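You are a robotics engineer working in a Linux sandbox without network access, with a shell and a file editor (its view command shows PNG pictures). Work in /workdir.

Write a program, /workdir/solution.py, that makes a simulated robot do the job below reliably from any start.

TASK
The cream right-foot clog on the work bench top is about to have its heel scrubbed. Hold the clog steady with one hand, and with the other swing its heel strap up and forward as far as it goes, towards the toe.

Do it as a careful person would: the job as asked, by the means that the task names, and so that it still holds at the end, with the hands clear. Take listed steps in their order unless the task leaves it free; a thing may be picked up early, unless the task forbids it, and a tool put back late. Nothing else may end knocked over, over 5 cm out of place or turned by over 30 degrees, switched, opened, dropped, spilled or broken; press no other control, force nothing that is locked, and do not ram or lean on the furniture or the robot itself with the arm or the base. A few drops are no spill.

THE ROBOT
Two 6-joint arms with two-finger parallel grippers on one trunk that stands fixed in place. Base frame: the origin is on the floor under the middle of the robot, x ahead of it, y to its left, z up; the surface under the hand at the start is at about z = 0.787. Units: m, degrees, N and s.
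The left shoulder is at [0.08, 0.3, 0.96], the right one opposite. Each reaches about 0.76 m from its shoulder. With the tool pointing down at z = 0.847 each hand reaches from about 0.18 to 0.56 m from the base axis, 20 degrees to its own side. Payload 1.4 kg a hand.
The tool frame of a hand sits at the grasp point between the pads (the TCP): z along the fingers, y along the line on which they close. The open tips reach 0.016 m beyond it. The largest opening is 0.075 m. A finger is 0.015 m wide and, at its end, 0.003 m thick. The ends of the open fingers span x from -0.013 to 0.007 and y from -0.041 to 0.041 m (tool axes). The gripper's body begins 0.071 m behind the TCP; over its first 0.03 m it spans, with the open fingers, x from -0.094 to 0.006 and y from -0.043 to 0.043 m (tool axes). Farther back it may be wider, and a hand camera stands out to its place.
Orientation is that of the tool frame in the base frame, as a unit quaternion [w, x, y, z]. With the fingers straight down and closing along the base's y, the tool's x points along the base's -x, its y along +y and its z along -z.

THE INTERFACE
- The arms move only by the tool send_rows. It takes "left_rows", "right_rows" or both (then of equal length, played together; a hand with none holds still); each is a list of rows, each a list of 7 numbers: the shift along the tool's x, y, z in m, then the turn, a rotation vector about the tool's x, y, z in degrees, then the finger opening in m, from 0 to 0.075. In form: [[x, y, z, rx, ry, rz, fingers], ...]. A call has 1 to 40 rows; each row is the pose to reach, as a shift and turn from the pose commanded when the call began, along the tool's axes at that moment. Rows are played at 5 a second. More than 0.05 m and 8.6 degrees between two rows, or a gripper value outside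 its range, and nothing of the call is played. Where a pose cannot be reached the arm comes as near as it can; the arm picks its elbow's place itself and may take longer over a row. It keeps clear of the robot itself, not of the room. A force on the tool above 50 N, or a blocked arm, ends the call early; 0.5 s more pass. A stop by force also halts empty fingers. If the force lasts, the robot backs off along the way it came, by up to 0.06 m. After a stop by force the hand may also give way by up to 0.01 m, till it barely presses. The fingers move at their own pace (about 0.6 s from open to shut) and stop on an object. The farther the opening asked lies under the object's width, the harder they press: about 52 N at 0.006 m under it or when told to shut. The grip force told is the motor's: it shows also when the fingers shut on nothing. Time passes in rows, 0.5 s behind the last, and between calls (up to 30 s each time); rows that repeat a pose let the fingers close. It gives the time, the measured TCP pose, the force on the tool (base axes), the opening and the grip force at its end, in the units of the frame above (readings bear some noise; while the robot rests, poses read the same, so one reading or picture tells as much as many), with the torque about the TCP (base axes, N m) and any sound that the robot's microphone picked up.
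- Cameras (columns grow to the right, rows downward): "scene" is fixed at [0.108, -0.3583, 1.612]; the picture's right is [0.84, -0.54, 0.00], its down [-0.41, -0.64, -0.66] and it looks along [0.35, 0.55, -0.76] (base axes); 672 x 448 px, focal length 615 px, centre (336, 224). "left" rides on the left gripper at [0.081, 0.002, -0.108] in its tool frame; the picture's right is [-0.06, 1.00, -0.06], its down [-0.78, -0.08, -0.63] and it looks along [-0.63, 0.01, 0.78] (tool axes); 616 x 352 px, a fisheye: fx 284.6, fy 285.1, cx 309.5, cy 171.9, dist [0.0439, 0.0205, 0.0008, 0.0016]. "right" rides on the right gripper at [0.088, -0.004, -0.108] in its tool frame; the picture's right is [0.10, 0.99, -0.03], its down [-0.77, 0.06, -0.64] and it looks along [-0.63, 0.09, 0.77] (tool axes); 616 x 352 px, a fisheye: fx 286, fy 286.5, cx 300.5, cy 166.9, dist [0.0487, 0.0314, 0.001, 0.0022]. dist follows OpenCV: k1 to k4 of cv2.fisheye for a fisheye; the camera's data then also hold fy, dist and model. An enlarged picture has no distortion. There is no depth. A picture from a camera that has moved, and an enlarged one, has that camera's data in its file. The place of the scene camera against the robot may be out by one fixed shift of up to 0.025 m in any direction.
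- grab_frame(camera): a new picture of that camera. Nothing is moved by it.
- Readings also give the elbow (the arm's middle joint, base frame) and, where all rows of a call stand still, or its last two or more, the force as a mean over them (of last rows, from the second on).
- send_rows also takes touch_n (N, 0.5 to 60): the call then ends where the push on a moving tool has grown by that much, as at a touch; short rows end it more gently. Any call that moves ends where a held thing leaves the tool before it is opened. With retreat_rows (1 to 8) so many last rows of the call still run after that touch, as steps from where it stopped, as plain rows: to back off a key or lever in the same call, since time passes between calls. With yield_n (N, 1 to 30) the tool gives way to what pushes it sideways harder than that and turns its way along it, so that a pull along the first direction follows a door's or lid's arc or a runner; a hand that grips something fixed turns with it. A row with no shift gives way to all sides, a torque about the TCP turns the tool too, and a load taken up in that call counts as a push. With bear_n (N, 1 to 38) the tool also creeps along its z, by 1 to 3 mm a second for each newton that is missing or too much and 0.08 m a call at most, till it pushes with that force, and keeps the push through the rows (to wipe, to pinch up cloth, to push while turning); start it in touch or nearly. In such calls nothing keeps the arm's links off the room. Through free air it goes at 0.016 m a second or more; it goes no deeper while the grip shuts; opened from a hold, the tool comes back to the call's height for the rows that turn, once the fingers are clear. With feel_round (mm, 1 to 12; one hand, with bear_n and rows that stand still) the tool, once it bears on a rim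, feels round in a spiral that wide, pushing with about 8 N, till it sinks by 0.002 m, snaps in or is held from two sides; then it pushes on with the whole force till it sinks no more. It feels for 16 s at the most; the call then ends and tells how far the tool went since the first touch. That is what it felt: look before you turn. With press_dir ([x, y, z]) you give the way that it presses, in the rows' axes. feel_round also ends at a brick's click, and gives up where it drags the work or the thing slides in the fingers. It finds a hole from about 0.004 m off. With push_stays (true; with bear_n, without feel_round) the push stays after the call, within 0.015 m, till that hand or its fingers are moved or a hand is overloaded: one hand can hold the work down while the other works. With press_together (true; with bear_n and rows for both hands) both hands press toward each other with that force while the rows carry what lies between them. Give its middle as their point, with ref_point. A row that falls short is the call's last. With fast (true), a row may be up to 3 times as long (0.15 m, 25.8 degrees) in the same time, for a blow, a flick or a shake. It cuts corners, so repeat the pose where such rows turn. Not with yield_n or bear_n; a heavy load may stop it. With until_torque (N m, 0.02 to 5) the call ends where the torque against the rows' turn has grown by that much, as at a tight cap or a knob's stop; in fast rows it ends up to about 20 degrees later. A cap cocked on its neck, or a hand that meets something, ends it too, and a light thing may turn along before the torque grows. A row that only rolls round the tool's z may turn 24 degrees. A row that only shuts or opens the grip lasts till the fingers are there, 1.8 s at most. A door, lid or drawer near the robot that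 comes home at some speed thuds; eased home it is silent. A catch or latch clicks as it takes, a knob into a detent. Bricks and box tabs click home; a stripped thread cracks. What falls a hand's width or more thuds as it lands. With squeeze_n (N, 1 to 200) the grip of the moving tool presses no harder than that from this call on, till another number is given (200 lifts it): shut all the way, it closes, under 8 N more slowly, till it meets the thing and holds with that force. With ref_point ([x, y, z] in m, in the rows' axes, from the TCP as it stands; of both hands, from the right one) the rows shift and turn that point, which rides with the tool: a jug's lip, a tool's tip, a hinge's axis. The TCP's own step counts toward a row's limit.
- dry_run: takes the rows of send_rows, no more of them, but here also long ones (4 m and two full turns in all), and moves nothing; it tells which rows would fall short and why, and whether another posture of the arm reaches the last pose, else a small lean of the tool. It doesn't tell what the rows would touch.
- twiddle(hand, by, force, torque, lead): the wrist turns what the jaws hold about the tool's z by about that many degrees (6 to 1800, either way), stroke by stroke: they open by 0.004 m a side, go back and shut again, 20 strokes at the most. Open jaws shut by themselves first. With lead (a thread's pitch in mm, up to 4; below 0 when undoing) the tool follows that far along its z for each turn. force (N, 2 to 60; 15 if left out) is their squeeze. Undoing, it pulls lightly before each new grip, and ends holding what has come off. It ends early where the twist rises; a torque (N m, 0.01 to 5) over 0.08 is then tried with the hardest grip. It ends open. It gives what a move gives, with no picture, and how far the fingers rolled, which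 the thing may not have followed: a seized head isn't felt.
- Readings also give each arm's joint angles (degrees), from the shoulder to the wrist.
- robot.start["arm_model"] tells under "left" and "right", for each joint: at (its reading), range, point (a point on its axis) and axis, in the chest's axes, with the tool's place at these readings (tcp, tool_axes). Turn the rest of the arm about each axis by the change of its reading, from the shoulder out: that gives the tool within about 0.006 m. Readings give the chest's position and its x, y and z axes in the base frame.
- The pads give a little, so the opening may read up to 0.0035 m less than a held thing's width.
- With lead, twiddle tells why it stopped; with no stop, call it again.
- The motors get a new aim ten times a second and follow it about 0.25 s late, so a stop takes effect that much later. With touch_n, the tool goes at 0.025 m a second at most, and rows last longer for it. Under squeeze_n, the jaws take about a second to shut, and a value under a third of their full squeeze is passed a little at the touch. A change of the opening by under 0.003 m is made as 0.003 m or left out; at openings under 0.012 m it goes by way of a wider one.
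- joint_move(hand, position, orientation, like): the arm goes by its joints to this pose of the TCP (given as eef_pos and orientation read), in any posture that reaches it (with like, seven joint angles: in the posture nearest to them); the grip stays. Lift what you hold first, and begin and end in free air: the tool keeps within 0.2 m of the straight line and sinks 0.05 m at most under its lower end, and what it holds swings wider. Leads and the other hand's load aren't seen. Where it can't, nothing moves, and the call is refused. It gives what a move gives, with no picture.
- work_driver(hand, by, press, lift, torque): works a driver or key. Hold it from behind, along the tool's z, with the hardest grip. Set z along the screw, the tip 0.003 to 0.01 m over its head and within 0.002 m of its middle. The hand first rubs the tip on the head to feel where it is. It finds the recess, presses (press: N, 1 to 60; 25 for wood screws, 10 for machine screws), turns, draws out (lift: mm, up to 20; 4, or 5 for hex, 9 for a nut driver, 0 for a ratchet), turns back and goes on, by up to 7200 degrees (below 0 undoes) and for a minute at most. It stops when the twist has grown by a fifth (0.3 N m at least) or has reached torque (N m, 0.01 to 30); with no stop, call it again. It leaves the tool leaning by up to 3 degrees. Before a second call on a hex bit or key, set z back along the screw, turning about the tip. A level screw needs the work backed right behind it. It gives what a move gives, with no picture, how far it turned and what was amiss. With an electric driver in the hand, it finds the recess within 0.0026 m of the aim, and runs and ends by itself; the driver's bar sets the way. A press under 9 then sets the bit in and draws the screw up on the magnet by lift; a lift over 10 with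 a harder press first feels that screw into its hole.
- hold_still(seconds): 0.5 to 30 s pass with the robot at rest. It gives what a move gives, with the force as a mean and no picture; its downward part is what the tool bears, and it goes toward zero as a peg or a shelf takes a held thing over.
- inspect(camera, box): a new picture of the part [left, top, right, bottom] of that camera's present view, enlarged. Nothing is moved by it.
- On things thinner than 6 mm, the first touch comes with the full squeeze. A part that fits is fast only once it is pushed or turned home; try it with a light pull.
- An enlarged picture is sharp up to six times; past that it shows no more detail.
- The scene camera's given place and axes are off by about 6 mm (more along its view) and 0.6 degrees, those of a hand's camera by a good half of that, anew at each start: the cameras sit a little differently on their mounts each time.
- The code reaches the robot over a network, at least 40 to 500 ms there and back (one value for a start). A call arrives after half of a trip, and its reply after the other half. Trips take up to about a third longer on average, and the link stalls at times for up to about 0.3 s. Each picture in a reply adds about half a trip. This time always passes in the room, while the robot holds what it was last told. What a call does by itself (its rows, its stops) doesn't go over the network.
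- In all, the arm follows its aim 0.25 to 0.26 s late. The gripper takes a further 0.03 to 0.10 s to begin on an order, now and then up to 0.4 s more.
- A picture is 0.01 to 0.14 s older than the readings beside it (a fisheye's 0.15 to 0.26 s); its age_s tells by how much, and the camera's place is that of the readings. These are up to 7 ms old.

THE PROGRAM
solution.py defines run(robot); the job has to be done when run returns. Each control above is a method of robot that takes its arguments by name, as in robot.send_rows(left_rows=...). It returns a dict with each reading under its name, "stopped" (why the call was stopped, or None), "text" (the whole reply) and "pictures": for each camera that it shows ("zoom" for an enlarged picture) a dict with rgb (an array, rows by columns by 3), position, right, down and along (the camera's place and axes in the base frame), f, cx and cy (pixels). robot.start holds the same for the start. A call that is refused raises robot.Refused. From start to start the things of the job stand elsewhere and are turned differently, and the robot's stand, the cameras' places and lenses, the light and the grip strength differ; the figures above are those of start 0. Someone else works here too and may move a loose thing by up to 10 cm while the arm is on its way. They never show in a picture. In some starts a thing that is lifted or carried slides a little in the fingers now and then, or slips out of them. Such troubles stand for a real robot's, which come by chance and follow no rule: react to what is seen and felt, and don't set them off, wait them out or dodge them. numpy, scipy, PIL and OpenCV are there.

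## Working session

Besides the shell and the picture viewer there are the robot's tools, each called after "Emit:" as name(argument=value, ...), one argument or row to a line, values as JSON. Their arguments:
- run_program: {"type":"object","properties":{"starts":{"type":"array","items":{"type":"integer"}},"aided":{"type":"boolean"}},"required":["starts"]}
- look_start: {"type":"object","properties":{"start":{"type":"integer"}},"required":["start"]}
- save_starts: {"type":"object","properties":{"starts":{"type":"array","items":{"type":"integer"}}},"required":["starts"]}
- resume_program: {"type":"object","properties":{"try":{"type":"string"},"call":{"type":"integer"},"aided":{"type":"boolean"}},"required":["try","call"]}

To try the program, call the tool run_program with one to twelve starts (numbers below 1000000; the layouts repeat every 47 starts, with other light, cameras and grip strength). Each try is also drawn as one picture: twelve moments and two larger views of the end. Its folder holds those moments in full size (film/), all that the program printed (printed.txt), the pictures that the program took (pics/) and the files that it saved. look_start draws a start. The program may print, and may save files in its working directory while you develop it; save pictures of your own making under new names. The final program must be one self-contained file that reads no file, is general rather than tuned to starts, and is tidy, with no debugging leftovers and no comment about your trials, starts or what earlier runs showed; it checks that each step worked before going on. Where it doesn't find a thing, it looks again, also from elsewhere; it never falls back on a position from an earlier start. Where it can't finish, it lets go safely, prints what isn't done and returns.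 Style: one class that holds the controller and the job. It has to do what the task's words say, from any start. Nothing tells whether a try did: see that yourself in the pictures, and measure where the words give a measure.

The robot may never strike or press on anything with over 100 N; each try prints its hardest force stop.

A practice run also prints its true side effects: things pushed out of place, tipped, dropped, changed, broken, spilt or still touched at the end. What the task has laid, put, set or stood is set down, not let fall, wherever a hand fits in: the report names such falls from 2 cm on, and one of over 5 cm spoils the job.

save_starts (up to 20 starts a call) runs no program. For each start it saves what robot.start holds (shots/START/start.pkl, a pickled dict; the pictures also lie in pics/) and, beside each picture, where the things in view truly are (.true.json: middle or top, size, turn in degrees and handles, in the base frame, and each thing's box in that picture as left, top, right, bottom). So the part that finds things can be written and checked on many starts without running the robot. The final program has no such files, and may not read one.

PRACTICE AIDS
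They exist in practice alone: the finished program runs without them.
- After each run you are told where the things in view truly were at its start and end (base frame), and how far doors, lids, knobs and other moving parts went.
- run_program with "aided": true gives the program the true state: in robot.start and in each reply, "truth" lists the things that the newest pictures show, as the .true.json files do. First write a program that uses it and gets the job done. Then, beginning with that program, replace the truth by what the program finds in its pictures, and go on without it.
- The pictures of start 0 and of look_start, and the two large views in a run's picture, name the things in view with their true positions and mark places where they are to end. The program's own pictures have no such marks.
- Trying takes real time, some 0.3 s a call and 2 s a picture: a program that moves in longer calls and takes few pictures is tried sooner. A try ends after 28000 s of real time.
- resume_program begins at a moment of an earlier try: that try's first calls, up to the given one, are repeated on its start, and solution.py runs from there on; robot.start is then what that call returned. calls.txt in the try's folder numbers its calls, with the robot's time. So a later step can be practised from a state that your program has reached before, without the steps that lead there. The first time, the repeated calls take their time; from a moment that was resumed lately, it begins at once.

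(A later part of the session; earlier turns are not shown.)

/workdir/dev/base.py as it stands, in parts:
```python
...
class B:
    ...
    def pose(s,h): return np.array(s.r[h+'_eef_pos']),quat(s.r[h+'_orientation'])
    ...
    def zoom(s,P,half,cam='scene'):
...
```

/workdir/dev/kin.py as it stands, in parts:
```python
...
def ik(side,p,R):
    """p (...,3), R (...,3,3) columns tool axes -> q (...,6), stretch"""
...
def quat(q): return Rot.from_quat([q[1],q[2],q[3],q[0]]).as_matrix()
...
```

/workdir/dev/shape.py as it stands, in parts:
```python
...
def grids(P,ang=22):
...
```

View /workdir/pics/m.png

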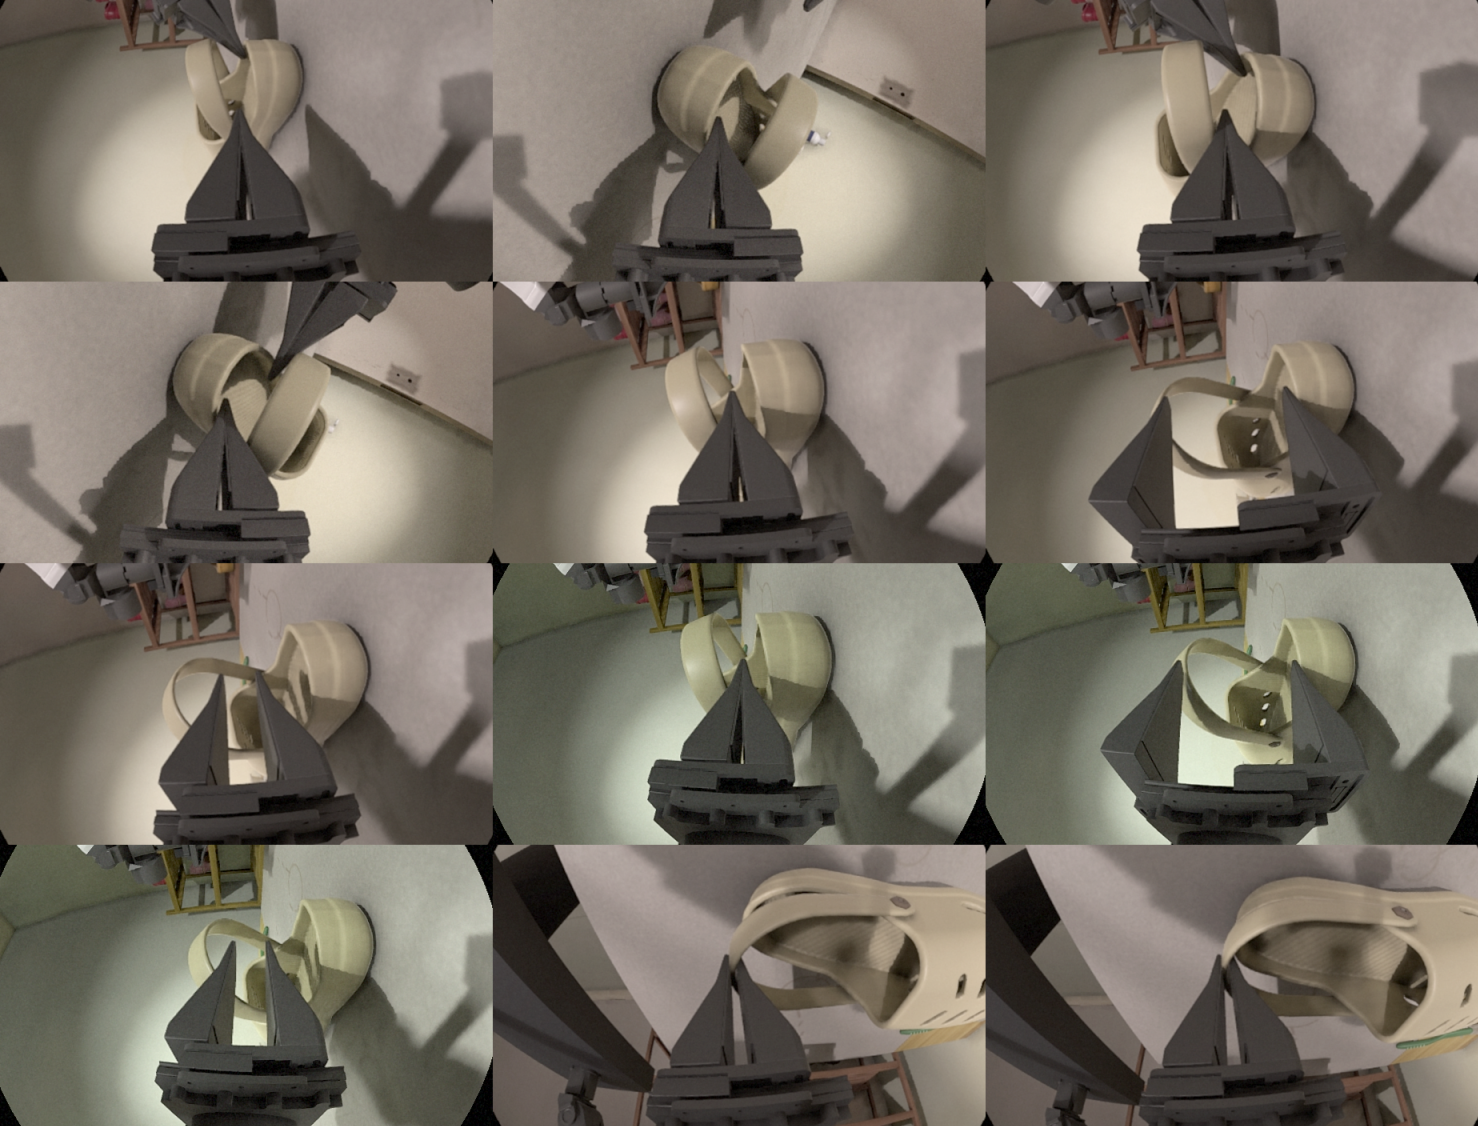

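```bash
cd /workdir
python3 - <<'E'
import pickle,glob,numpy as np,sys
sys.path.insert(0,'dev')
from kin import *
np.set_printoptions(precision=1,suppress=True,linewidth=150)
for f in ['runs/007_start30/log.pkl','runs/010_start0/log.pkl']:
    t,log=pickle.load(open(f,'rb'))
    for r,p,c in log[:8]:
        if c!='scene':
            print(c,r[c+'_joint angles'],np.degrees(ik(1 if c=='left' else -1,np.array(r[c+'_eef_pos']),quat(r[c+'_orientation']))[0]))
print({k:v for k,v in p.items() if k!='rgb'}); print([k for k in r])
print({tuple(pickle.load(open(f'shots/{s}/start.pkl','rb'))['chest position']) for s in range(12)})
d=pickle.load(open(f'shots/3/start.pkl','rb')); print(d['arm_model']['right']); print({k:v for k,v in d['pictures']['left'].items() if k!='rgb'})
E
```

```text
left [-14.2, 24.3, 0.0, 84.3, 57.9, 40.8, 99.6] [ 14.2  24.5  84.1  58.1 -49.3 -99.4]
left [41.4, 31.9, 0.0, 65.9, 67.4, 123.2, -45.7] [-41.4  31.9  65.9  67.4  33.1  45.7]
left [11.3, 3.6, 0.0, 104.8, 35.5, 77.6, -60.7] [-11.3   3.6 104.9  35.4 -12.3  60.7]
left [-19.3, 57.9, 0.0, 59.3, 44.4, 21.3, 102.8] [  19.3   57.9   59.3   44.3  -68.6 -102.9]
left [-17.1, 42.8, 0.0, 64.1, 48.9, 34.0, -77.4] [ 17.1  42.7  64.2  48.9 -55.9  77.4]
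left [-21.8, 37.1, 0.0, 87.7, 21.5, 25.0, -66.9] [ 21.8  37.2  87.5  21.8 -65.   66.9]
left [0.2, 0.5, 0.0, 135.5, -8.2, 56.4, -50.9] [ -0.2   0.5 135.4  -8.2 -33.6  50.9]
left [46.0, 19.6, 0.0, 130.4, -23.4, 137.4, -59.9] [-46.   19.6 130.4 -23.5  47.4  59.9]
left [6.1, 36.1, 0.0, 154.0, -79.8, 35.6, 80.0] [ -6.   36.3 154.  -80.  -54.4 -80. ]
right [35.3, 24.9, 0.0, 141.0, -44.7, 81.7, 79.6] [ 35.2  24.8 141.  -44.7   8.4  79.5]
left [15.1, 41.3, 0.0, 144.9, -79.5, 44.5, 84.4] [-15.1  41.4 144.9 -79.7 -45.5 -84.5]
right [35.4, 27.0, 0.0, 141.9, -45.0, 80.1, 80.1] [ 35.5  26.9 141.9 -45.    9.8  80.2]
{'position': array([ 0.1, -0.4,  1.6]), 'right': array([ 0.8, -0.5,  0. ]), 'down': array([-0.4, -0.6, -0.7]), 'along': array([ 0.4,  0.6, -0.8]), 'f': 1458.8, 'cx': 138.1, 'cy': 90.1, 'age_s': 0.104}
['stopped', 'text', 'time_s', 'left_eef_pos', 'left_orientation', 'left_wrist_force', 'left_mean force', 'left_moment', 'left_finger_gap', 'left_grip_force', 'left_joint angles', 'left_elbow', 'right_eef_pos', 'right_orientation', 'right_wrist_force', 'right_mean force', 'right_moment', 'right_finger_gap', 'right_grip_force', 'right_joint angles', 'right_elbow', "left joints allow a turn about the tool's z of", 'chest position', 'chest axes', 'truth']
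{(-0.0002, 0.0, 0.9599), (-0.0003, 0.0003, 0.96), (-0.0, 0.0001, 0.96), (-0.0, -0.0, 0.96), (0.0, -0.0002, 0.96), (-0.0001, -0.0, 0.9599), (0.0001, -0.0001, 0.9599), (-0.0001, -0.0001, 0.9599), (-0.0001, 0.0001, 0.9599), (0.0001, -0.0, 0.9601), (-0.0001, -0.0002, 0.96)}
{'at': [-11.82, -8.36, 0.0, 106.21, 82.17, 89.62, -12.28], 'range': [[-148.0, 173.0], [-88.0, 118.0], [0.0, 0.0], [2.0, 175.0], [-88.0, 88.0], [2.0, 178.0], [-118.0, 118.0]], 'point': [[0.06, -0.3, -0.0409], [0.0796, -0.3041, 0.0], [0.0796, -0.3041, 0.0], [0.042, -0.2962, 0.2612], [0.2876, -0.3476, 0.2871], [0.3262, -0.3557, 0.2131], [0.2876, -0.3474, 0.1778]], 'axis': [[0.0, 0.0, 1.0], [0.2048, 0.9788, 0.0], [0.0, 0.0, 0.0], [0.2048, 0.9788, 0.0], [0.2048, 0.9788, 0.0], [-0.9788, 0.2048, 0.0004], [0.001, 0.0066, -1.0]], 'slides': [False, False, False, False, False, False, False], 'tcp': [0.2437, -0.3469, 0.0468], 'tool_axes': [[-1.0, -0.0081, -0.001], [-0.0081, 0.9999, 0.0066], [0.001, 0.0066, -1.0]]}
{'position': array([ 0.2, -0. ,  1. ]), 'right': array([ 0.,  1., -0.]), 'down': array([ 0.8, -0. ,  0.6]), 'along': array([ 0.6, -0. , -0.8]), 'f': 289.9, 'cx': 305.6, 'cy': 180.6, 'fy': 290.4, 'dist': array([ 0.,  0., -0.,  0.]), 'model': 'fisheye', 'age_s': 0.236}
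```

```bash
mkdir -p /workdir/src && cd /workdir && cat > src/a_geom.py <<'E'
"""Holds a clog down by its heel with one hand and swings its heel strap forward with the other.

Lengths are in metres and angles in radians unless a name or a comment says otherwise.
"""
import itertools

import cv2
import numpy as np
from scipy import ndimage
from scipy.interpolate import CubicSpline
from scipy.spatial.transform import Rotation

DEG = np.pi / 180
UP = np.array([0.0, 0.0, 1.0])

# The arms.
SIDE = {"left": 1, "right": -1}
OTHER = {"left": "right", "right": "left"}
UPPER_ARM, FOREARM, ELBOW_BEND, WRIST, HAND, CRANK = 0.264, 0.2522, 13.76 * DEG, 0.0739, 0.1665, 0.044
JOINT_LOW = np.array([-148, -88, 14, -88, -88, -118]) * DEG
JOINT_HIGH = np.array([148, 118, 175, 88, 88, 118]) * DEG
STIFFNESS = np.array([80, 80, 80, 10, 10, 10.0])  # N m per radian
WIDE_OPEN = 0.075

# The clog, at its nominal size. Its frame lies under its middle, with x toward the toe.
# The sections are in mm, at x = -HALF_LENGTH * cos(STATIONS); the upper starts at the fifth.
HALF_LENGTH = 131.5
STATIONS = np.linspace(0, np.pi, 11)
SOLE = CubicSpline(STATIONS, [
    [0, 19.4, 32.9, 39.4, 40.0, 44.1, 51.6, 48.0, 35.0, 16.1, 0],  # half width
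    [0.9, 0.2, 0.2, 0.2, -1.0, -2.2, -0.5, 1.9, 3.4, 2.8, 0.1],  # middle line
    [6.5, 5.1, 2.3, 2.8, 2.0, 2.5, 1.5, 0.6, 9.0, 15.9, 18.7],  # underside
    [50.0, 50.5, 47.1, 45.9, 46.0, 40.1, 36.1, 33.9, 33.5, 33.3, 33.8]], axis=1)  # rim
UPPER = CubicSpline(STATIONS[4:], [
    [101.8, 97.2, 86.6, 76.8, 66.4, 50.0, 34.0],  # ridge
    [2.88, 3.54, 3.41, 2.97, 2.04, 2.04, 2.15]], axis=1)  # exponent of the section's superellipse
COLLAR = CubicSpline([0, 0.25, 0.5, 0.75, 1], [-49.9, -28.7, -18.1, -12.5, -9.9])
STRAP_RADIUS = CubicSpline(np.array([-90, -62, -40, -24, -11, 0, 11, 24, 40, 62, 90]) * DEG,
                           np.array([46.7, 51.1, 70.5, 92.1, 102.8, 105.2, 100.6, 87.7, 64.5, 46.5, 41.8]) / 1000)
STRAP_HALF_WIDTH = CubicSpline([0, 0.05, 0.105], [0.0077, 0.0078, 0.0097])
HINGE = np.array([-0.0253, 0.0, 0.0547])
MIDDLE = np.array([0.0, 0.0, 0.05])
STRAP_BACK, STRAP_FORWARD = 22 * DEG, 135 * DEG


def unit(v):
    return v / np.linalg.norm(v, axis=-1, keepdims=True)


def vectors(*parts):
    return np.stack(np.broadcast_arrays(*parts), -1).astype(float)


def turn(rotation_vector):
    v = np.asarray(rotation_vector, float)
    return Rotation.from_rotvec(v.reshape(-1, 3)).as_matrix().reshape(v.shape + (3,))


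def apply(rotation, v):
    return (rotation @ np.asarray(v)[..., None])[..., 0]


def inverse(rotation):
    return np.swapaxes(rotation, -1, -2)


def shortfall(value, least, enough):
    """A cost that is 0 from `enough` on, 1 at `least` and rises steeply beyond."""
    lack = np.maximum((enough - value) / (enough - least), 0)
    return lack ** 2 + 10 * np.maximum(lack - 1, 0)


def chain(hand, q):
    """Points on the six joint axes, those axes, the TCP and the tool's rotation."""
    q1, q2, q3, q4, q5, q6 = np.moveaxis(q, -1, 0)[..., None]
    out = np.cos(q1) * [1, 0, 0] + np.sin(q1) * [0, 1, 0]
    across = np.cross(UP, out)

    def ray(angle):
        return out * np.sin(angle) + UP * np.cos(angle)

    pitch = q2 + q3 + q4
    base = np.broadcast_to([0.06, 0.3 * SIDE[hand], 0.96], out.shape)
    shoulder = base + 0.02 * out
    elbow = shoulder + UPPER_ARM * ray(q2)
    wrist = elbow + FOREARM * ray(q2 + q3 - ELBOW_BEND)
    knuckle = wrist + WRIST * ray(pitch)
    under = ray(pitch + np.pi / 2)
    z = ray(pitch) * np.cos(q5) + across * np.sin(q5)
    x = under * np.cos(q6) + np.cross(z, under) * np.sin(q6)
    return (np.stack([base, shoulder, elbow, wrist, knuckle, knuckle], -2),
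            np.stack([np.broadcast_to(UP, out.shape), across, across, across, -under, z], -2),
            knuckle + CRANK * x + HAND * z, np.stack([x, np.cross(z, x), z], -1))


def pose_of(hand, q):
    return chain(hand, q)[2:]


def joints_for(hand, position, rotation):
    """Joint angles for a tool pose. Out of reach, the elbow is given beyond its limit."""
    x, z = rotation[..., 0], rotation[..., 2]
    w = position - CRANK * x - HAND * z - [0.06, 0.3 * SIDE[hand], 0.96]
    q1 = np.arctan2(w[..., 1], w[..., 0])
    c, s = np.cos(q1), np.sin(q1)
    q5 = np.arcsin(np.clip(z[..., 1] * c - z[..., 0] * s, -1, 1))
    pitch = np.arctan2(-z[..., 0] * c - z[..., 1] * s, -z[..., 2]) + np.pi
    out = np.hypot(w[..., 0], w[..., 1]) - 0.02 - WRIST * np.sin(pitch)
    up = w[..., 2] - WRIST * np.cos(pitch)
    cosine = (out ** 2 + up ** 2 - UPPER_ARM ** 2 - FOREARM ** 2) / (2 * UPPER_ARM * FOREARM)
    bend = np.arccos(np.clip(cosine, -1, 1)) - np.maximum(cosine - 1, 0)
    q2 = np.arctan2(out, up) - np.arctan2(FOREARM * np.sin(bend), UPPER_ARM + FOREARM * np.cos(bend))
    under = vectors(np.cos(pitch) * c, np.cos(pitch) * s, -np.sin(pitch))
    q6 = np.arctan2((np.cross(under, x) * z).sum(-1), (under * x).sum(-1))
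    return vectors(q1, q2, bend + ELBOW_BEND, pitch - q2 - bend - ELBOW_BEND, q5, q6)


def jacobian(hand, q):
    points, axes, tcp, _ = chain(hand, q)
    return inverse(np.concatenate([np.cross(axes, tcp[..., None, :] - points), axes], -1))


def lean(hand, q, force, torque=(0, 0, 0)):
    """The joint aim at which the soft arm, held at q, exerts this force and torque at its TCP."""
    wrench = np.concatenate(np.broadcast_arrays(force, torque), -1)
    return q + apply(inverse(jacobian(hand, q)), wrench) / STIFFNESS


def joint_room(q):
    return np.minimum(q - JOINT_LOW, JOINT_HIGH - q).min(-1)


def hand_balls(opening):
    """Balls (x, y, z, radius) that fill the hand, in its tool frame; those of the fingers come first."""
    balls = []
    for z, count in ((0.014, 2), (0.008, 3), (0.001, 3), (-0.007, 3), (-0.016, 3), (-0.027, 4), (-0.04, 4),
                     (-0.054, 4)):
        radius = 0.0015 + (0.016 - z) * 0.13
        balls += [(x, side * (opening / 2 + radius), z, radius) for side in (-1, 1)
                  for x in np.linspace(min(z - 0.014, -0.006) + radius, 0.006 - radius, count)]
    balls += [(x, y, -0.083, 0.021) for x in (-0.078, -0.044, -0.01) for y in (-0.027, 0.027)]
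    balls += [(-CRANK, 0, z, 0.033) for z in (-0.105, -0.135, -0.166)]
    return np.array(balls + [(0.02, 0, -0.11, 0.015), (0.05, 0, -0.11, 0.015), (0.088, 0, -0.113, 0.022)])


FINGER_BALLS = int((hand_balls(0)[:, 2] > -0.06).sum())


def arm_balls(hand, q, opening):
    """Centres and radii of balls that fill a hand and its arm."""
    points, axes, tcp, rotation = chain(hand, q)
    local = hand_balls(opening)
    _, shoulder, elbow, wrist, knuckle, _ = np.moveaxis(points, -2, 0)
    motor = knuckle + 0.07 * axes[..., 4, :]
    arm = [motor, (motor + wrist) / 2, *np.linspace(wrist, elbow, 6), *np.linspace(elbow, shoulder, 5)[1:]]
    centres = np.concatenate([tcp[..., None, :] + local[:, :3] @ inverse(rotation), np.stack(arm, -2)], -2)
    return centres, np.r_[local[:, 3], [0.04] * len(arm)]


def gap_between(first, second):
    """The least distance between two sets of balls."""
    (a, radii_a), (b, radii_b) = first, second
    squared = (a ** 2).sum(-1)[..., None] + (b ** 2).sum(-1)[..., None, :] - 2 * a @ inverse(b)
    return (np.sqrt(np.maximum(squared, 0)) - radii_a[:, None] - radii_b).min((-1, -2))


def sole_grid(count):
    t = np.linspace(0, np.pi, count)
    width, middle, low, rim = SOLE(t)
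    x = -HALF_LENGTH * np.cos(t)
    ring = [(0.97, 0.9, low), (1, 1, 0.7 * low + 0.3 * rim), (1, 1, 0.4 * low + 0.6 * rim), (0.964, 0.88, rim)]
    ring += [(along, -across, z) for along, across, z in ring[::-1]]
    return np.stack([vectors(along * x, middle + across * width, z) for along, across, z in ring], 1) / 1000


def upper_grid(count):
    around = np.linspace(0, np.pi, count)
    t = np.linspace(np.arccos(-COLLAR(np.sin(around)) / HALF_LENGTH), np.pi, count)
    width, middle, _, rim = SOLE(t)
    ridge, power = UPPER(t)
    r = (np.abs(np.cos(around)) ** power + np.sin(around) ** power) ** (-1 / power)
    return vectors(-HALF_LENGTH * np.cos(t), middle + width * r * np.cos(around),
                   rim + (ridge - rim) * r * np.sin(around)) / 1000


def strap_line(bearing):
    """The strap's middle line in its own frame: origin on the hinge, apex toward -x."""
    return vectors(-np.cos(bearing), np.sin(bearing), 0) * STRAP_RADIUS(bearing)[..., None]


def strap_grid(count):
    line = strap_line(np.interp(np.linspace(0, 10, count), np.arange(11), STRAP_RADIUS.x))
    outward = 0.0018 * unit(np.cross(UP, np.gradient(line, axis=0)))
    half = STRAP_HALF_WIDTH(-line[:, :1]) * UP
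    return np.stack([line + outward - half, line + outward + half, line - outward + half, line - outward - half], 1)


def distance_field(*grids, cell=0.002, border=0.08):
    """A function that gives the distance of points from the surfaces spanned by the grids."""
    surface = np.concatenate([ndimage.zoom(g, (4, 120 / g.shape[1], 1), order=1).reshape(-1, 3) for g in grids])
    low = surface.min(0) - border
    index = np.round((surface - low) / cell).astype(int)
    free = np.ones(index.max(0) + int(border / cell), bool)
    free[tuple(index.T)] = False
    field = ndimage.distance_transform_edt(free) * cell
    return lambda p: ndimage.map_coordinates(field, np.moveaxis((p - low) / cell, -1, 0), order=1, mode="nearest")


E
cat > dev/plan0.py <<'E'
import sys,json,time
exec(open('src/a_geom.py').read())
def truth(s):
    th={}
    for c in ['scene','left','right']:
        for t in json.load(open(f'shots/{s}/pics/000_{c}.true.json'))['things']: th.setdefault(t['name'],t)
    c=th['clog']; return np.array([*c['centre'][:2],c['foot_top_z'][0]]),c['yaw']*DEG,c['size'][0]/.263
body=distance_field(sole_grid(60),upper_grid(40)); strap=distance_field(strap_grid(60))
TH=np.linspace(22,140,13)*DEG
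def grips(hand,o,yaw,s):
    C=turn(yaw*UP)
    b,ph,fl=np.array(list(itertools.product(np.arange(-30,31,6)*DEG,np.arange(-130,131,5)*DEG,(-1,1)))).T
    line=strap_line(b); tg=unit(strap_line(b+.01)-line); inward=-np.cross(UP,tg)
    z=vectors(np.cos(ph),np.sin(ph),0); y=fl[:,None]*UP; R0=np.stack([np.cross(y,z),y,z],-1)
    cross=np.arccos(np.clip((z*inward).sum(-1),-1,1))
    ok=cross<55*DEG; b,ph,fl,line,R0,cross=b[ok],ph[ok],fl[ok],line[ok],R0[ok],cross[ok]
    S=turn(TH[:,None]*[0,1,0])
    p=o+s*(HINGE+apply(S,line[:,None]))@C.T; R=C@S@R0[:,None]
    q=joints_for(hand,p,R)
    c,r=arm_balls(hand,q,0.03)
    loc=(c-o)@C/s
    tab=(c[...,2]-o[2]-r).min(-1); bd=(body(loc)*s-r).min(-1)
    cost=shortfall(joint_room(q),5*DEG,20*DEG)+shortfall(tab,.008,.025)+shortfall(bd,.002,.012)
    return b,ph,fl,q,cost,tab,bd
if __name__=='__main__':
  for n in range(47):
    o,yaw,s=truth(n); out=''
    for h in SIDE:
        b,ph,fl,q,cost,tab,bd=grips(h,o,yaw,s); k=cost.max(1).argmin()
        two=min(max(cost[:,:i+1].max(1).min(),cost[:,i:].max(1).min()) for i in range(1,12))
        out+=' | %s %5.1f (2: %5.1f) b%3.0f ph%4.0f f%2d jr%3.0f t%3.0f c%3.0f n%3d'%(h[0],cost[k].max(),two,b[k]/DEG,ph[k]/DEG,fl[k],joint_room(q[k]).min()/DEG,tab[k].min()*1e3,bd[k].min()*1e3,(cost.max(1)<1).sum())
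    print(n,o.round(2),round(yaw/DEG),out)
E
python3 dev/plan0.py
```

```text
0 [0.5  0.03 0.79] -4  | l   5.0 (2:   1.9) b 24 ph -85 f 1 jr  1 t 34 c  2 n  0 | r   6.2 (2:   0.1) b-12 ph  75 f-1 jr -1 t 49 c 16 n  0
1 [ 0.76 -0.12  0.73] -71  | l  73.0 (2:  58.4) b-24 ph  85 f 1 jr-61 t 16 c 60 n  0 | r   0.0 (2:   0.0) b-12 ph  75 f-1 jr 36 t 39 c 12 n 15
2 [0.5  0.02 0.82] 151  | l 233.0 (2: 142.8) b-30 ph  90 f 1 jr-108 t-76 c 16 n  0 | r   0.0 (2:   0.0) b  6 ph -75 f 1 jr 23 t 50 c 18 n 17
3 [ 0.46 -0.2   0.63] 100  | l  68.4 (2:  38.5) b 30 ph-100 f 1 jr-57 t 20 c 47 n  0 | r   0.0 (2:   0.0) b  0 ph -55 f 1 jr 20 t 58 c 12 n 35
4 [ 0.41 -0.18  0.7 ] -27  | l   9.2 (2:   6.9) b 24 ph -90 f 1 jr -4 t 25 c  3 n  0 | r  12.8 (2:   0.0) b -6 ph  35 f-1 jr -9 t 71 c 14 n  0
5 [0.44 0.06 0.73] -68  | l  19.6 (2:   0.7) b-30 ph  75 f 1 jr-15 t 15 c -1 n  0 | r   0.1 (2:   0.0) b -6 ph  65 f-1 jr 17 t 59 c 17 n 12
6 [0.61 0.16 0.76] -43  | l   3.6 (2:   0.8) b-24 ph  85 f-1 jr  2 t 33 c  5 n  0 | r   0.0 (2:   0.0) b-18 ph  90 f-1 jr 27 t 33 c 12 n 18
7 [0.62 0.13 0.69] 22  | l  12.0 (2:   0.1) b 30 ph -75 f 1 jr -8 t 36 c -2 n  0 | r 202.1 (2: 107.5) b-30 ph  85 f 1 jr-124 t-21 c 30 n  0
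8 [0.66 0.15 0.65] 99  | l   1.0 (2:   0.0) b 18 ph -80 f 1 jr  8 t 30 c  6 n  2 | r  23.7 (2:  22.9) b 30 ph -95 f 1 jr-20 t-12 c 10 n  0
9 [ 0.5  -0.01  0.77] 0  | l   7.9 (2:   0.4) b 30 ph -75 f 1 jr -3 t 36 c -2 n  0 | r   9.4 (2:   0.6) b-24 ph  70 f 1 jr -5 t 22 c  3 n  0
10 [ 0.44 -0.09  0.71] -166  | l   0.3 (2:   0.0) b-12 ph  65 f-1 jr 11 t 48 c 10 n  4 | r  88.7 (2:  62.2) b 30 ph -65 f-1 jr-70 t  7 c -3 n  0
11 [0.54 0.05 0.67] -173  | l  10.8 (2:   5.7) b-30 ph  85 f-1 jr -7 t 16 c -2 n  0 | r  35.9 (2:  16.6) b 30 ph -95 f 1 jr-31 t -8 c -3 n  0
12 [0.46 0.11 0.76] 138  | l 105.0 (2:  52.1) b 30 ph -55 f-1 jr-80 t 15 c -4 n  0 | r   0.0 (2:   0.0) b  0 ph -55 f 1 jr 28 t 67 c 16 n 34
13 [0.61 0.15 0.73] 146  | l  50.8 (2:  27.5) b 12 ph -90 f 1 jr-43 t 27 c  4 n  0 | r   3.2 (2:   0.5) b 24 ph -90 f 1 jr  2 t 11 c  1 n  0
14 [ 0.36 -0.11  0.8 ] 137  | l 164.9 (2:  68.1) b-30 ph  85 f 1 jr-95 t-36 c  6 n  0 | r   0.2 (2:   0.0) b 12 ph -50 f 1 jr 13 t 68 c 11 n 18
15 [0.43 0.26 0.73] -15  | l  39.7 (2:  39.7) b-12 ph  70 f 1 jr-34 t -8 c  6 n  0 | r   0.0 (2:   0.0) b-12 ph  75 f-1 jr 21 t 39 c 12 n 14
16 [ 0.59 -0.05  0.72] 139  | l 264.9 (2: 166.8) b 30 ph -90 f-1 jr-135 t-60 c 74 n  0 | r   0.0 (2:   0.0) b 12 ph -70 f 1 jr 21 t 51 c 12 n 11
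17 [ 0.47 -0.1   0.63] -106  | l   0.7 (2:   0.0) b -6 ph  55 f-1 jr  7 t 57 c 12 n  1 | r  19.0 (2:   0.3) b-24 ph  60 f 1 jr-14 t  9 c -0 n  0
18 [ 0.41 -0.14  0.72] -120  | l   0.0 (2:   0.0) b-12 ph  50 f-1 jr 27 t 69 c 12 n 16 | r  16.5 (2:   4.2) b-18 ph  85 f-1 jr-13 t 35 c 12 n  0
19 [ 0.67 -0.14  0.73] -113  | l   0.0 (2:   0.0) b-18 ph  90 f-1 jr 19 t 26 c 11 n  6 | r   2.1 (2:   0.3) b-24 ph  95 f-1 jr  5 t  8 c  5 n  0
20 [0.56 0.08 0.79] 66  | l   0.0 (2:   0.0) b  0 ph -55 f 1 jr 28 t 69 c 17 n 40 | r  11.9 (2:   6.0) b 24 ph -95 f 1 jr -7 t 15 c  2 n  0
21 [0.71 0.01 0.66] 30  | l  15.9 (2:  15.8) b 30 ph -95 f 1 jr-11 t -6 c  6 n  0 | r 288.0 (2: 221.5) b 30 ph -90 f-1 jr-172 t  1 c 50 n  0
22 [ 0.55 -0.11  0.69] 110  | l  45.0 (2:  26.1) b 30 ph-105 f 1 jr-39 t  8 c 15 n  0 | r   0.0 (2:   0.0) b  0 ph -55 f 1 jr 28 t 68 c 16 n 36
23 [ 0.45 -0.11  0.82] 17  | l   0.0 (2:   0.0) b  6 ph -70 f 1 jr 21 t 54 c 17 n 17 | r  83.0 (2:  83.0) b-30 ph  45 f 1 jr-68 t 37 c -2 n  0
24 [ 0.42 -0.07  0.78] 33  | l   0.0 (2:   0.0) b -6 ph -40 f 1 jr 25 t 71 c 15 n 37 | r  81.2 (2:  81.2) b 30 ph -55 f-1 jr-66 t 28 c -2 n  0
25 [ 0.46 -0.02  0.67] -47  | l  81.8 (2:  52.1) b-30 ph  70 f 1 jr-67 t 11 c 12 n  0 | r   0.0 (2:   0.0) b -6 ph  55 f-1 jr 23 t 59 c 12 n 36
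26 [ 0.49 -0.22  0.71] 9  | l   0.4 (2:   0.0) b 18 ph -80 f 1 jr 11 t 41 c  9 n  6 | r  76.2 (2:  76.2) b-30 ph  65 f 1 jr-63 t  3 c  5 n  0
27 [ 0.65 -0.06  0.79] -61  | l  31.5 (2:  22.3) b-30 ph 100 f-1 jr-27 t -3 c 15 n  0 | r   0.0 (2:   0.0) b-12 ph  55 f-1 jr 39 t 65 c 12 n 28
28 [ 0.58 -0.16  0.79] 34  | l   0.0 (2:   0.0) b  6 ph -75 f 1 jr 35 t 50 c 18 n 18 | r  74.5 (2:  42.7) b 30 ph -70 f-1 jr-62 t 13 c  6 n  0
29 [0.56 0.02 0.64] 90  | l   2.1 (2:   0.0) b 12 ph -75 f 1 jr  4 t 40 c 11 n  0 | r   4.6 (2:   0.0) b  6 ph -65 f 1 jr  1 t 51 c 13 n  0
30 [0.57 0.12 0.8 ] -171  | l   8.3 (2:   1.9) b-30 ph  90 f-1 jr -4 t 16 c -2 n  0 | r  46.7 (2:  25.1) b 30 ph-105 f 1 jr-35 t -7 c  3 n  0
31 [0.49 0.04 0.72] 60  | l   0.0 (2:   0.0) b  0 ph -55 f 1 jr 25 t 69 c 17 n 36 | r  12.5 (2:   5.2) b 24 ph -90 f 1 jr -8 t 25 c  3 n  0
32 [ 0.51 -0.33  0.76] 24  | l   3.5 (2:   1.8) b 24 ph -95 f 1 jr 10 t  5 c  2 n  0 | r   4.7 (2:   3.3) b 18 ph -80 f-1 jr  2 t  9 c  1 n  0
33 [ 0.51 -0.14  0.7 ] 0  | l   6.5 (2:   0.0) b 30 ph -80 f 1 jr -2 t 33 c -2 n  0 | r  50.0 (2:  49.4) b-12 ph  80 f 1 jr-42 t 17 c  3 n  0
34 [ 0.41 -0.23  0.74] 110  | l 253.7 (2: 125.6) b 30 ph -85 f-1 jr-125 t-68 c 56 n  0 | r   0.1 (2:   0.0) b 12 ph -40 f 1 jr 17 t 69 c 10 n 27
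35 [ 0.61 -0.03  0.72] -68  | l   6.4 (2:   1.1) b-30 ph  95 f-1 jr -1 t  6 c -1 n  0 | r   0.0 (2:   0.0) b-12 ph  55 f-1 jr 27 t 66 c 12 n 28
36 [0.6  0.15 0.71] 42  | l   1.0 (2:   0.0) b 18 ph -55 f 1 jr  5 t 55 c  3 n  1 | r 310.0 (2: 249.1) b 30 ph -90 f-1 jr-158 t-55 c 39 n  0
37 [ 0.48 -0.18  0.64] -81  | l  24.2 (2:  16.8) b-30 ph  95 f-1 jr-20 t -8 c 11 n  0 | r   0.0 (2:   0.0) b -6 ph  55 f-1 jr 17 t 57 c 11 n 24
38 [ 0.55 -0.07  0.66] -150  | l   0.4 (2:   0.0) b-18 ph  75 f-1 jr 12 t 40 c  9 n  3 | r 148.4 (2: 107.4) b-30 ph  85 f 1 jr-108 t 13 c 61 n  0
39 [ 0.55 -0.13  0.7 ] 166  | l  57.7 (2:  29.5) b-30 ph 100 f-1 jr-49 t  4 c 27 n  0 | r   3.4 (2:   0.7) b 18 ph -85 f 1 jr  2 t 27 c  7 n  0
40 [0.56 0.04 0.74] 164  | l 183.1 (2:  74.6) b-30 ph  85 f 1 jr-105 t-38 c 48 n  0 | r   2.1 (2:   0.1) b 24 ph -90 f 1 jr  8 t 15 c  2 n  0
41 [0.4  0.07 0.8 ] -57  | l  27.0 (2:  27.0) b-12 ph  75 f 1 jr-23 t 20 c  7 n  0 | r   0.0 (2:   0.0) b-12 ph  65 f-1 jr 21 t 58 c 14 n 27
42 [ 0.69 -0.01  0.72] 37  | l   0.2 (2:   0.0) b 18 ph -85 f 1 jr 15 t 36 c 10 n  7 | r 240.9 (2: 140.8) b 30 ph -85 f-1 jr-128 t-51 c 89 n  0
43 [ 0.54 -0.16  0.72] 43  | l   0.0 (2:   0.0) b  0 ph -55 f 1 jr 25 t 61 c 14 n 26 | r   3.3 (2:   3.3) b 12 ph -80 f-1 jr  3 t 14 c  1 n  0
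44 [ 0.39 -0.15  0.71] -75  | l   8.9 (2:   6.7) b-24 ph  90 f-1 jr -4 t 17 c  5 n  0 | r   0.0 (2:   0.0) b  0 ph  35 f-1 jr 18 t 64 c 12 n 27
45 [ 0.56 -0.15  0.68] -109  | l   0.0 (2:   0.0) b-12 ph  70 f-1 jr 17 t 46 c 12 n  9 | r   3.2 (2:   0.0) b-12 ph  70 f-1 jr  2 t 46 c 12 n  0
46 [ 0.43 -0.06  0.8 ] -138  | l   0.0 (2:   0.0) b-12 ph  55 f-1 jr 23 t 67 c 13 n 36 | r 130.4 (2:  81.1) b-30 ph  75 f 1 jr-82 t-13 c -7 n  0
```

```bash
cd /workdir && cat > dev/e8.py <<'E'
import pickle
def frame(z,x):
    z=unit(np.array(z,float)); x=np.array(x,float); x=unit(x-(x@z)*z); return np.stack([x,np.cross(z,x),z],1)
def run(robot):
    r=robot.start
    def q(h):
        j=np.array(r[h+'_joint angles'])*DEG; s=SIDE[h]; return np.array([-s*j[0],j[1],j[3],j[4],s*(j[5]-np.pi/2),-s*j[6]])
    def rows(h,qs):
        p0,R0=pose_of(h,q(h)); p,R=pose_of(h,qs)
        return np.c_[(p-p0)@R0,Rotation.from_matrix(R0.T@R).as_rotvec(degrees=True),np.zeros(len(p))].tolist()
    log=[]
    def path(h,a,b,R):
        qs=joints_for(h,np.linspace(a,b,32),R[None].repeat(32,0)); return np.r_[np.linspace(q(h),qs[0],9)[1:],qs]
    def test(name,**p):
        try: t=robot.dry_run(**{h+'_rows':rows(h,v) for h,v in p.items()})
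        except robot.Refused as e: print(name,'REF',e); return
        print(name,t['text'][:420]); log.append((name,p,t))
    F=frame([1,0,-.6],[0,0,-1])
    test('side by side',left=path('left',[.5,.14,.9],[.5,.0,.9],F),right=path('right',[.5,-.14,.9],[.5,0,.9],F))
    test('tips',left=path('left',[.5,.06,.9],[.5,-.02,.9],frame([.5,-1,-.3],[0,0,-1])),right=path('right',[.5,-.06,.9],[.5,.02,.9],frame([.5,1,-.3],[0,0,-1])))
    D=frame([0,0,-1],[-1,1,0])
    for z in (.7,.8,.88,.93): test('down %.2f'%z,left=path('left',[.31,0,z],[0,0,z],D))
    test('level',left=path('left',[.45,-.1,.87],[.14,-.1,.87],frame([1,-.3,-.1],[0,0,-1])))
    test('own',left=path('left',[.5,.3,.8],[.19,.3,.8],frame([1,0,-1],[0,0,-1])))
    print(log[0][2].keys())
    pickle.dump(log,open('log.pkl','wb'))
E
cat src/a_geom.py dev/e8.py > solution.py
```

```text
(no output)
```

Emit:
run_program(
  starts=[0],
  aided=true,
)

```text
start 0: the program ran to its end; ended at 0 s after 8 calls; force stops 0; side effects: none; picture: runs/014_start0/film.png
truly, at the start (base frame, m): clog middle [0.5, 0.026, 0.836], turned -4.0 degrees; right heel strap middle [0.417, 0.029, 0.865], turned to 22.0 degrees (shut 8.0, open 135.0); shoe brush middle [0.815, -0.256, 0.799], turned 31.0 degrees
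truly, at the end (base frame, m): clog middle [0.5, 0.026, 0.836], turned -4.0 degrees; right heel strap middle [0.417, 0.029, 0.865], turned to 22.0 degrees (shut 8.0, open 135.0); shoe brush middle [0.815, -0.256, 0.799], turned 31.0 degrees
truly, parts that move: right heel strap turns from 8 (shut) to 135 (open) degrees: 22 at the start, 22 to 22 on the way, 22 at the end
side by side every row is in reach
tips every row is in reach
down 0.70 left hand would fall short: row 17, 18, 19, 20, 21, 22, 23, 24, 25, 26, 27, 28, 29, 30, 31, 32, 33, 34, 35, 36, 37, 38, 39, 40 (row 17: the arm would meet the robot's body; short by 0.006 m and 0.0 degrees; no clear posture reaches the last pose from here)
down 0.80 left hand would fall short: row 20, 21, 22, 23, 24, 25, 26, 27, 28, 29, 30, 31, 32, 33, 34, 35, 36, 37, 38, 39, 40 (row 20: the arm would meet the robot's body; short by 0.013 m and 0.0 degrees; no clear posture reaches the last pose from here)
down 0.88 left hand would fall short: row 40 (row 40: the arm would meet the robot's body; short by 0.007 m and 0.0 degrees; no clear posture reaches the last pose from here)
down 0.93 left hand would fall short: row 40 (row 40: the arm would meet the robot's body; short by 0.007 m and 0.0 degrees; no clear posture reaches the last pose from here)
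level left hand would fall short: row 25, 26, 27, 28, 29, 30, 31, 32, 33, 34, 35, 36, 37, 38, 39, 40 (row 25: the arm would meet the robot's body; short by 0.012 m and 0.0 degrees; no clear posture reaches the last pose from here)
own left hand would fall short: row 28, 29, 30, 31, 32, 33, 34, 35, 36, 37, 38, 39, 40 (row 28: the arm would meet the robot's body; short by 0.013 m and 0.0 degrees; no clear posture reaches the last pose from here)
dict_keys(['stopped', 'text', 'every row is in reach', 'truth', 'pictures'])
```

```bash
cd /workdir && python3 - <<'E'
s=open('dev/e8.py').read()
i=s.index("    F=frame([1,0,-.6]")
s=s[:i]+'''    F=frame([1,0,-.3],[0,0,-1])
    for h,y in (('left',.3),('right',-.3)):
        r=robot.send_rows(**{h+'_rows':rows(h,np.linspace(q(h),joints_for(h,np.array([.5,y,1.05]),F),20))})
    r=robot.send_rows(right_rows=rows('right',np.linspace(q('right'),joints_for('right',np.array([.55,0,1.05]),F),20)))
    print(r['right_eef_pos'])
    test('side by side',left=path('left',[.55,.31,1.05],[.55,.0,1.05],F))
    test('tips',left=path('left',[.545,.11,1.05],[.545,-.045,1.05],frame([.3,-1,-.1],[0,0,-1])))
    test('tip to body',left=path('left',[.485,.155,1.115],[.485,0,1.115],frame([.3,-1,-.1],[0,0,-1])))
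    test('tip to cam',left=path('left',[.42,.155,1.0],[.42,0,1.0],frame([.3,-1,-.1],[0,0,-1])))
    for n,p,t in log:
        print(n,[round(float(g)*1000) for g in gap_between(arm_balls('left',p['left'],0),arm_balls('right',q('right'),0))][20:])
'''
open('dev/e9.py','w').write(s)
E
cat src/a_geom.py dev/e9.py > solution.py
```

```text
(no output)
```

Emit:
run_program(
  starts=[0],
  aided=true,
)

```text
start 0: the program ran to its end; ended at 15 s after 7 calls; force stops 0; side effects: none; picture: runs/015_start0/film.png
truly, at the start (base frame, m): clog middle [0.5, 0.026, 0.836], turned -4.0 degrees; right heel strap middle [0.417, 0.029, 0.865], turned to 22.0 degrees (shut 8.0, open 135.0); shoe brush middle [0.815, -0.256, 0.799], turned 31.0 degrees
truly, at the end (base frame, m): clog middle [0.5, 0.026, 0.836], turned -4.0 degrees; right heel strap middle [0.417, 0.029, 0.865], turned to 22.0 degrees (shut 8.0, open 135.0); shoe brush middle [0.815, -0.256, 0.799], turned 31.0 degrees
truly, parts that move: right heel strap turns from 8 (shut) to 135 (open) degrees: 22 at the start, 22 to 22 on the way, 22 at the end
[0.5505, -0.0018, 1.0563]
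side by side left hand would fall short: row 31, 32, 33, 34, 35, 36, 37, 38, 39, 40 (row 31: the arm would meet the other arm; short by 0.006 m and 0.0 degrees; no clear posture reaches the last pose from here; it does with the tool turned by [-6.0, -21.0, -20.0] degrees about the base axes)
tips every row is in reach
tip to body left hand would fall short: row 40 (row 40: the arm would meet the other arm; short by 0.008 m and 0.0 degrees; no clear posture reaches the last pose from here; it does with the tool turned by [0.0, 1.0, -15.0] degrees about the base axes)
tip to cam every row is in reach
side by side [89, 79, 68, 57, 47, 36, 26, 15, 5, -6, -17, -27, -38, -48, -58, -68, -75, -68, -58, -61]
tips [27, 22, 17, 13, 8, 3, 0, -5, -5, -5, -6, -6, -9, -13, -15, -18, -21, -22, -23, -22]
tip to body [33, 28, 23, 18, 13, 8, 4, -1, -6, -11, -15, -17, -19, -21, -20, -21, -20, -20, -20, -24]
tip to cam [59, 54, 49, 44, 39, 34, 29, 24, 19, 14, 9, 4, -1, -6, -11, -15, -18, -21, -21, -25]
```

```bash
cd /workdir
python3 - <<'E'
s=open('/workdir/src/a_geom.py').read()
s=s.replace('''    ring = [(0.97, 0.9, low), (1, 1, 0.7 * low + 0.3 * rim), (1, 1, 0.4 * low + 0.6 * rim), (0.964, 0.88, rim)]
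''','''    ring = [(0.97, 0.9, low), (1, 1, 0.7 * low + 0.3 * rim), (1, 1, 0.4 * low + 0.6 * rim), (0.975, 0.92, rim),
            (0.94, 0.8, rim), (0.93, 0.75, 0.4 * low + 0.6 * rim)]
''')
open('/workdir/src/a_geom.py','w').write(s)
E
cat > dev/plan1.py <<'E'
import sys,json,time
exec(open('src/a_geom.py').read())
from plan0 import truth
body=distance_field(sole_grid(60),upper_grid(40)); strap=distance_field(strap_grid(60))
def combos(*v): return np.array(list(itertools.product(*v))).T
def strapR(a): return turn(np.multiply.outer(a,[0,1,0]))
def clear(hand,q,opening,o,C,s,ang):
    c,r=arm_balls(hand,q,opening); loc=(c-o)@C/s
    tab=(c[...,2]-o[2]-r).min(-1); bd=body(loc)*s-r; st=strap((loc-HINGE)@strapR(ang))*s-r
    trunk=(np.maximum(c[...,0]-0.14,c[...,2]-0.895)-r)[...,:-4].min(-1)
    F=FINGER_BALLS
    return np.minimum(np.minimum(tab,trunk-.01),np.minimum(bd,st)[...,F:].min(-1)),bd[...,:F].min(-1),st[...,:F].min(-1)
def trunk(hand,q):
    c,r=arm_balls(hand,q,0); return (np.maximum(c[...,0]-0.14,c[...,2]-0.895)-r)[...,FINGER_BALLS:-4].min(-1)
def holds(hand,o,C,s,ang):
    t,yaw,tilt,roll=combos(np.linspace(-.75,.75,11),np.linspace(-60,60,9)*DEG,np.array([18,26,34])*DEG,np.array([-110,-90,-70,70,90,110])*DEG)
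    rim=lambda t: vectors(-.96*HALF_LENGTH*np.cos(t),.86*np.sign(t)*SOLE(abs(t))[0],SOLE(abs(t))[3])/1000
    inward=unit(np.cross(rim(t+.02)-rim(t-.02),UP)); d=apply(turn(yaw[:,None]*UP),inward)
    R=np.stack([np.broadcast_to(-UP,d.shape),np.cross(UP,d),d],-1)@turn(tilt[:,None]*[0,1,0])@turn(roll[:,None]*UP)
    tip=o+(s*rim(t)+0.012*inward+0.012*np.tan(yaw)[:,None]*np.cross(UP,inward)*0.7+0.008*UP)@C.T; R=C@R
    p=tip-0.016*R[...,2]
    ok=joint_room(joints_for(hand,p,R))>0; p,R=p[ok],R[ok]; par=np.c_[t,yaw/DEG,tilt/DEG,roll/DEG][ok]
    if not len(p): return np.zeros((0,6)),np.zeros(0),par
    for _ in range(4):
        q=joints_for(hand,p,R); room,on,under=clear(hand,q,0,o,C,s,ang); p=p-on[:,None]*UP
    ql=lean(hand,q,[0,0,-20])
    cost=shortfall(joint_room(q),4*DEG,20*DEG)+shortfall(joint_room(ql),2*DEG,10*DEG)+shortfall(room,.008,.022)+shortfall(under,.002,.012)+shortfall(trunk(hand,ql),.01,.03)
    cost+=(par[:,0]/1.)**2+(par[:,1]/90)**2+((par[:,2]-24)/25)**2+((abs(par[:,3])-90)/50)**2
    return q,cost,np.c_[par,room*1e3,under*1e3,joint_room(q)/DEG]
def grips(hand,o,C,s,TH):
    b,cr,rho,fl=combos(np.arange(-24,25,6)*DEG,np.arange(-60,61,7.5)*DEG,np.arange(-30,31,10)*DEG,(-1,1))
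    line=strap_line(b); tg=unit(strap_line(b+.01)-line); inward=-np.cross(UP,tg)
    z=apply(turn(cr[:,None]*UP),inward); y=fl[:,None]*UP; R0=turn(rho[:,None]*tg)@np.stack([np.cross(y,z),y,z],-1)
    S=strapR(TH); R=C@S@R0[:,None]; p=o+s*(HINGE+apply(S,line[:,None]))@C.T+apply(R,[.003,0,.002])
    q=joints_for(hand,p,R); ok=joint_room(q)>0
    cost=np.full(ok.shape,np.inf); i,j=np.nonzero(ok); qq=q[ok]
    if len(qq):
        room,bd,st=clear(hand,qq,0.038,o,C,s,TH[j])
        ql=lean(hand,qq,10*(C@S[j])[...,2],C[:,1])
        cost[ok]=shortfall(joint_room(qq),4*DEG,20*DEG)+shortfall(joint_room(ql),2*DEG,10*DEG)+shortfall(room,.008,.022)+shortfall(bd,.001,.008)+shortfall(trunk(hand,ql),.01,.03)+((rho/DEG/30)**2+(cr/DEG/70)**2+(b/DEG/60)**2)[i]
    return q,cost,np.c_[b/DEG,cr/DEG,rho/DEG,fl]
def strokes(cost):
    n=cost.shape[1]; best=[(np.inf,[])]*(n-1)+[(0,[])]
    for i in range(n-2,-1,-1):
        w=np.maximum.accumulate(cost[:,i:],1); g=w.argmin(0); w=w.min(0)
        best[i]=min((w[j-i]+0.5+best[j][0],[(g[j-i],i,j)]+best[j][1]) for j in range(i+1,n))
    return best[0]
def plan(o,yaw,s,ang=22*DEG):
    C=turn(yaw*UP); TH=np.linspace(ang,135*DEG,9); best=(15,None)
    for h in SIDE:
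        qh,ch,ph=holds(h,o,C,s,ang); qg,cg,pg=grips(OTHER[h],o,C,s,TH)
        free=strokes(cg)[0]; ok=cg<4
        c,r=arm_balls(OTHER[h],qg[ok],0.038); sel=np.r_[0:FINGER_BALLS:2,FINGER_BALLS:len(r)-5]; B=(c[:,sel].astype(np.float32),r[sel].astype(np.float32)); n=0
        for k in np.argsort(ch)[:300]:
            if ch[k]+free>=best[0]-.2: break
            c,r=arm_balls(h,qh[k],0); n+=1
            cc=np.full(cg.shape,np.inf); G=cc.copy(); G[ok]=gap_between(B,(c[sel].astype(np.float32),r[sel].astype(np.float32))); cc[ok]=cg[ok]+shortfall(G[ok],.004,.016)
            t,st=strokes(cc)
            if t+ch[k]<best[0]: best=(t+ch[k],h,qh[k],ph[k],[(qg[g,i:j+1],TH[i:j+1],pg[g],G[g,i:j+1].min()) for g,i,j in st],ch[k])
    return best
if __name__=='__main__':
  import pickle; out={}
  for n in range(47):
    o,yaw,s=truth(n); t=time.time(); b=plan(o,yaw,s); out[n]=b
    if b[1] is None: print(n,o.round(2),round(yaw/DEG),'NONE'); continue
    print(n,round(yaw/DEG),'%.1f(%.1f) %s'%(b[0],b[5],b[1][0]),'%.2f'%b[3][0],*b[3][1:].round().astype(int),*['| %d %s g%d j%d'%(T[-1]/DEG,' '.join('%d'%round(v) for v in p),g*1e3,joint_room(q).min()/DEG) for q,T,p,g in b[4]],'%.0fs'%(time.time()-t))
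  pickle.dump(out,open('dev/plans.pkl','wb'))
E
PYTHONPATH=dev python3 dev/plan1.py
```

```text
Traceback (most recent call last):
  File "/workdir/dev/plan1.py", line 2, in <module>
    exec(open('src/a_geom.py').read())
    ~~~~^^^^^^^^^^^^^^^^^^^^^^^^^^^^^^
  File "<string>", line 7, in <module>
ModuleNotFoundError: No module named 'cv2'
```

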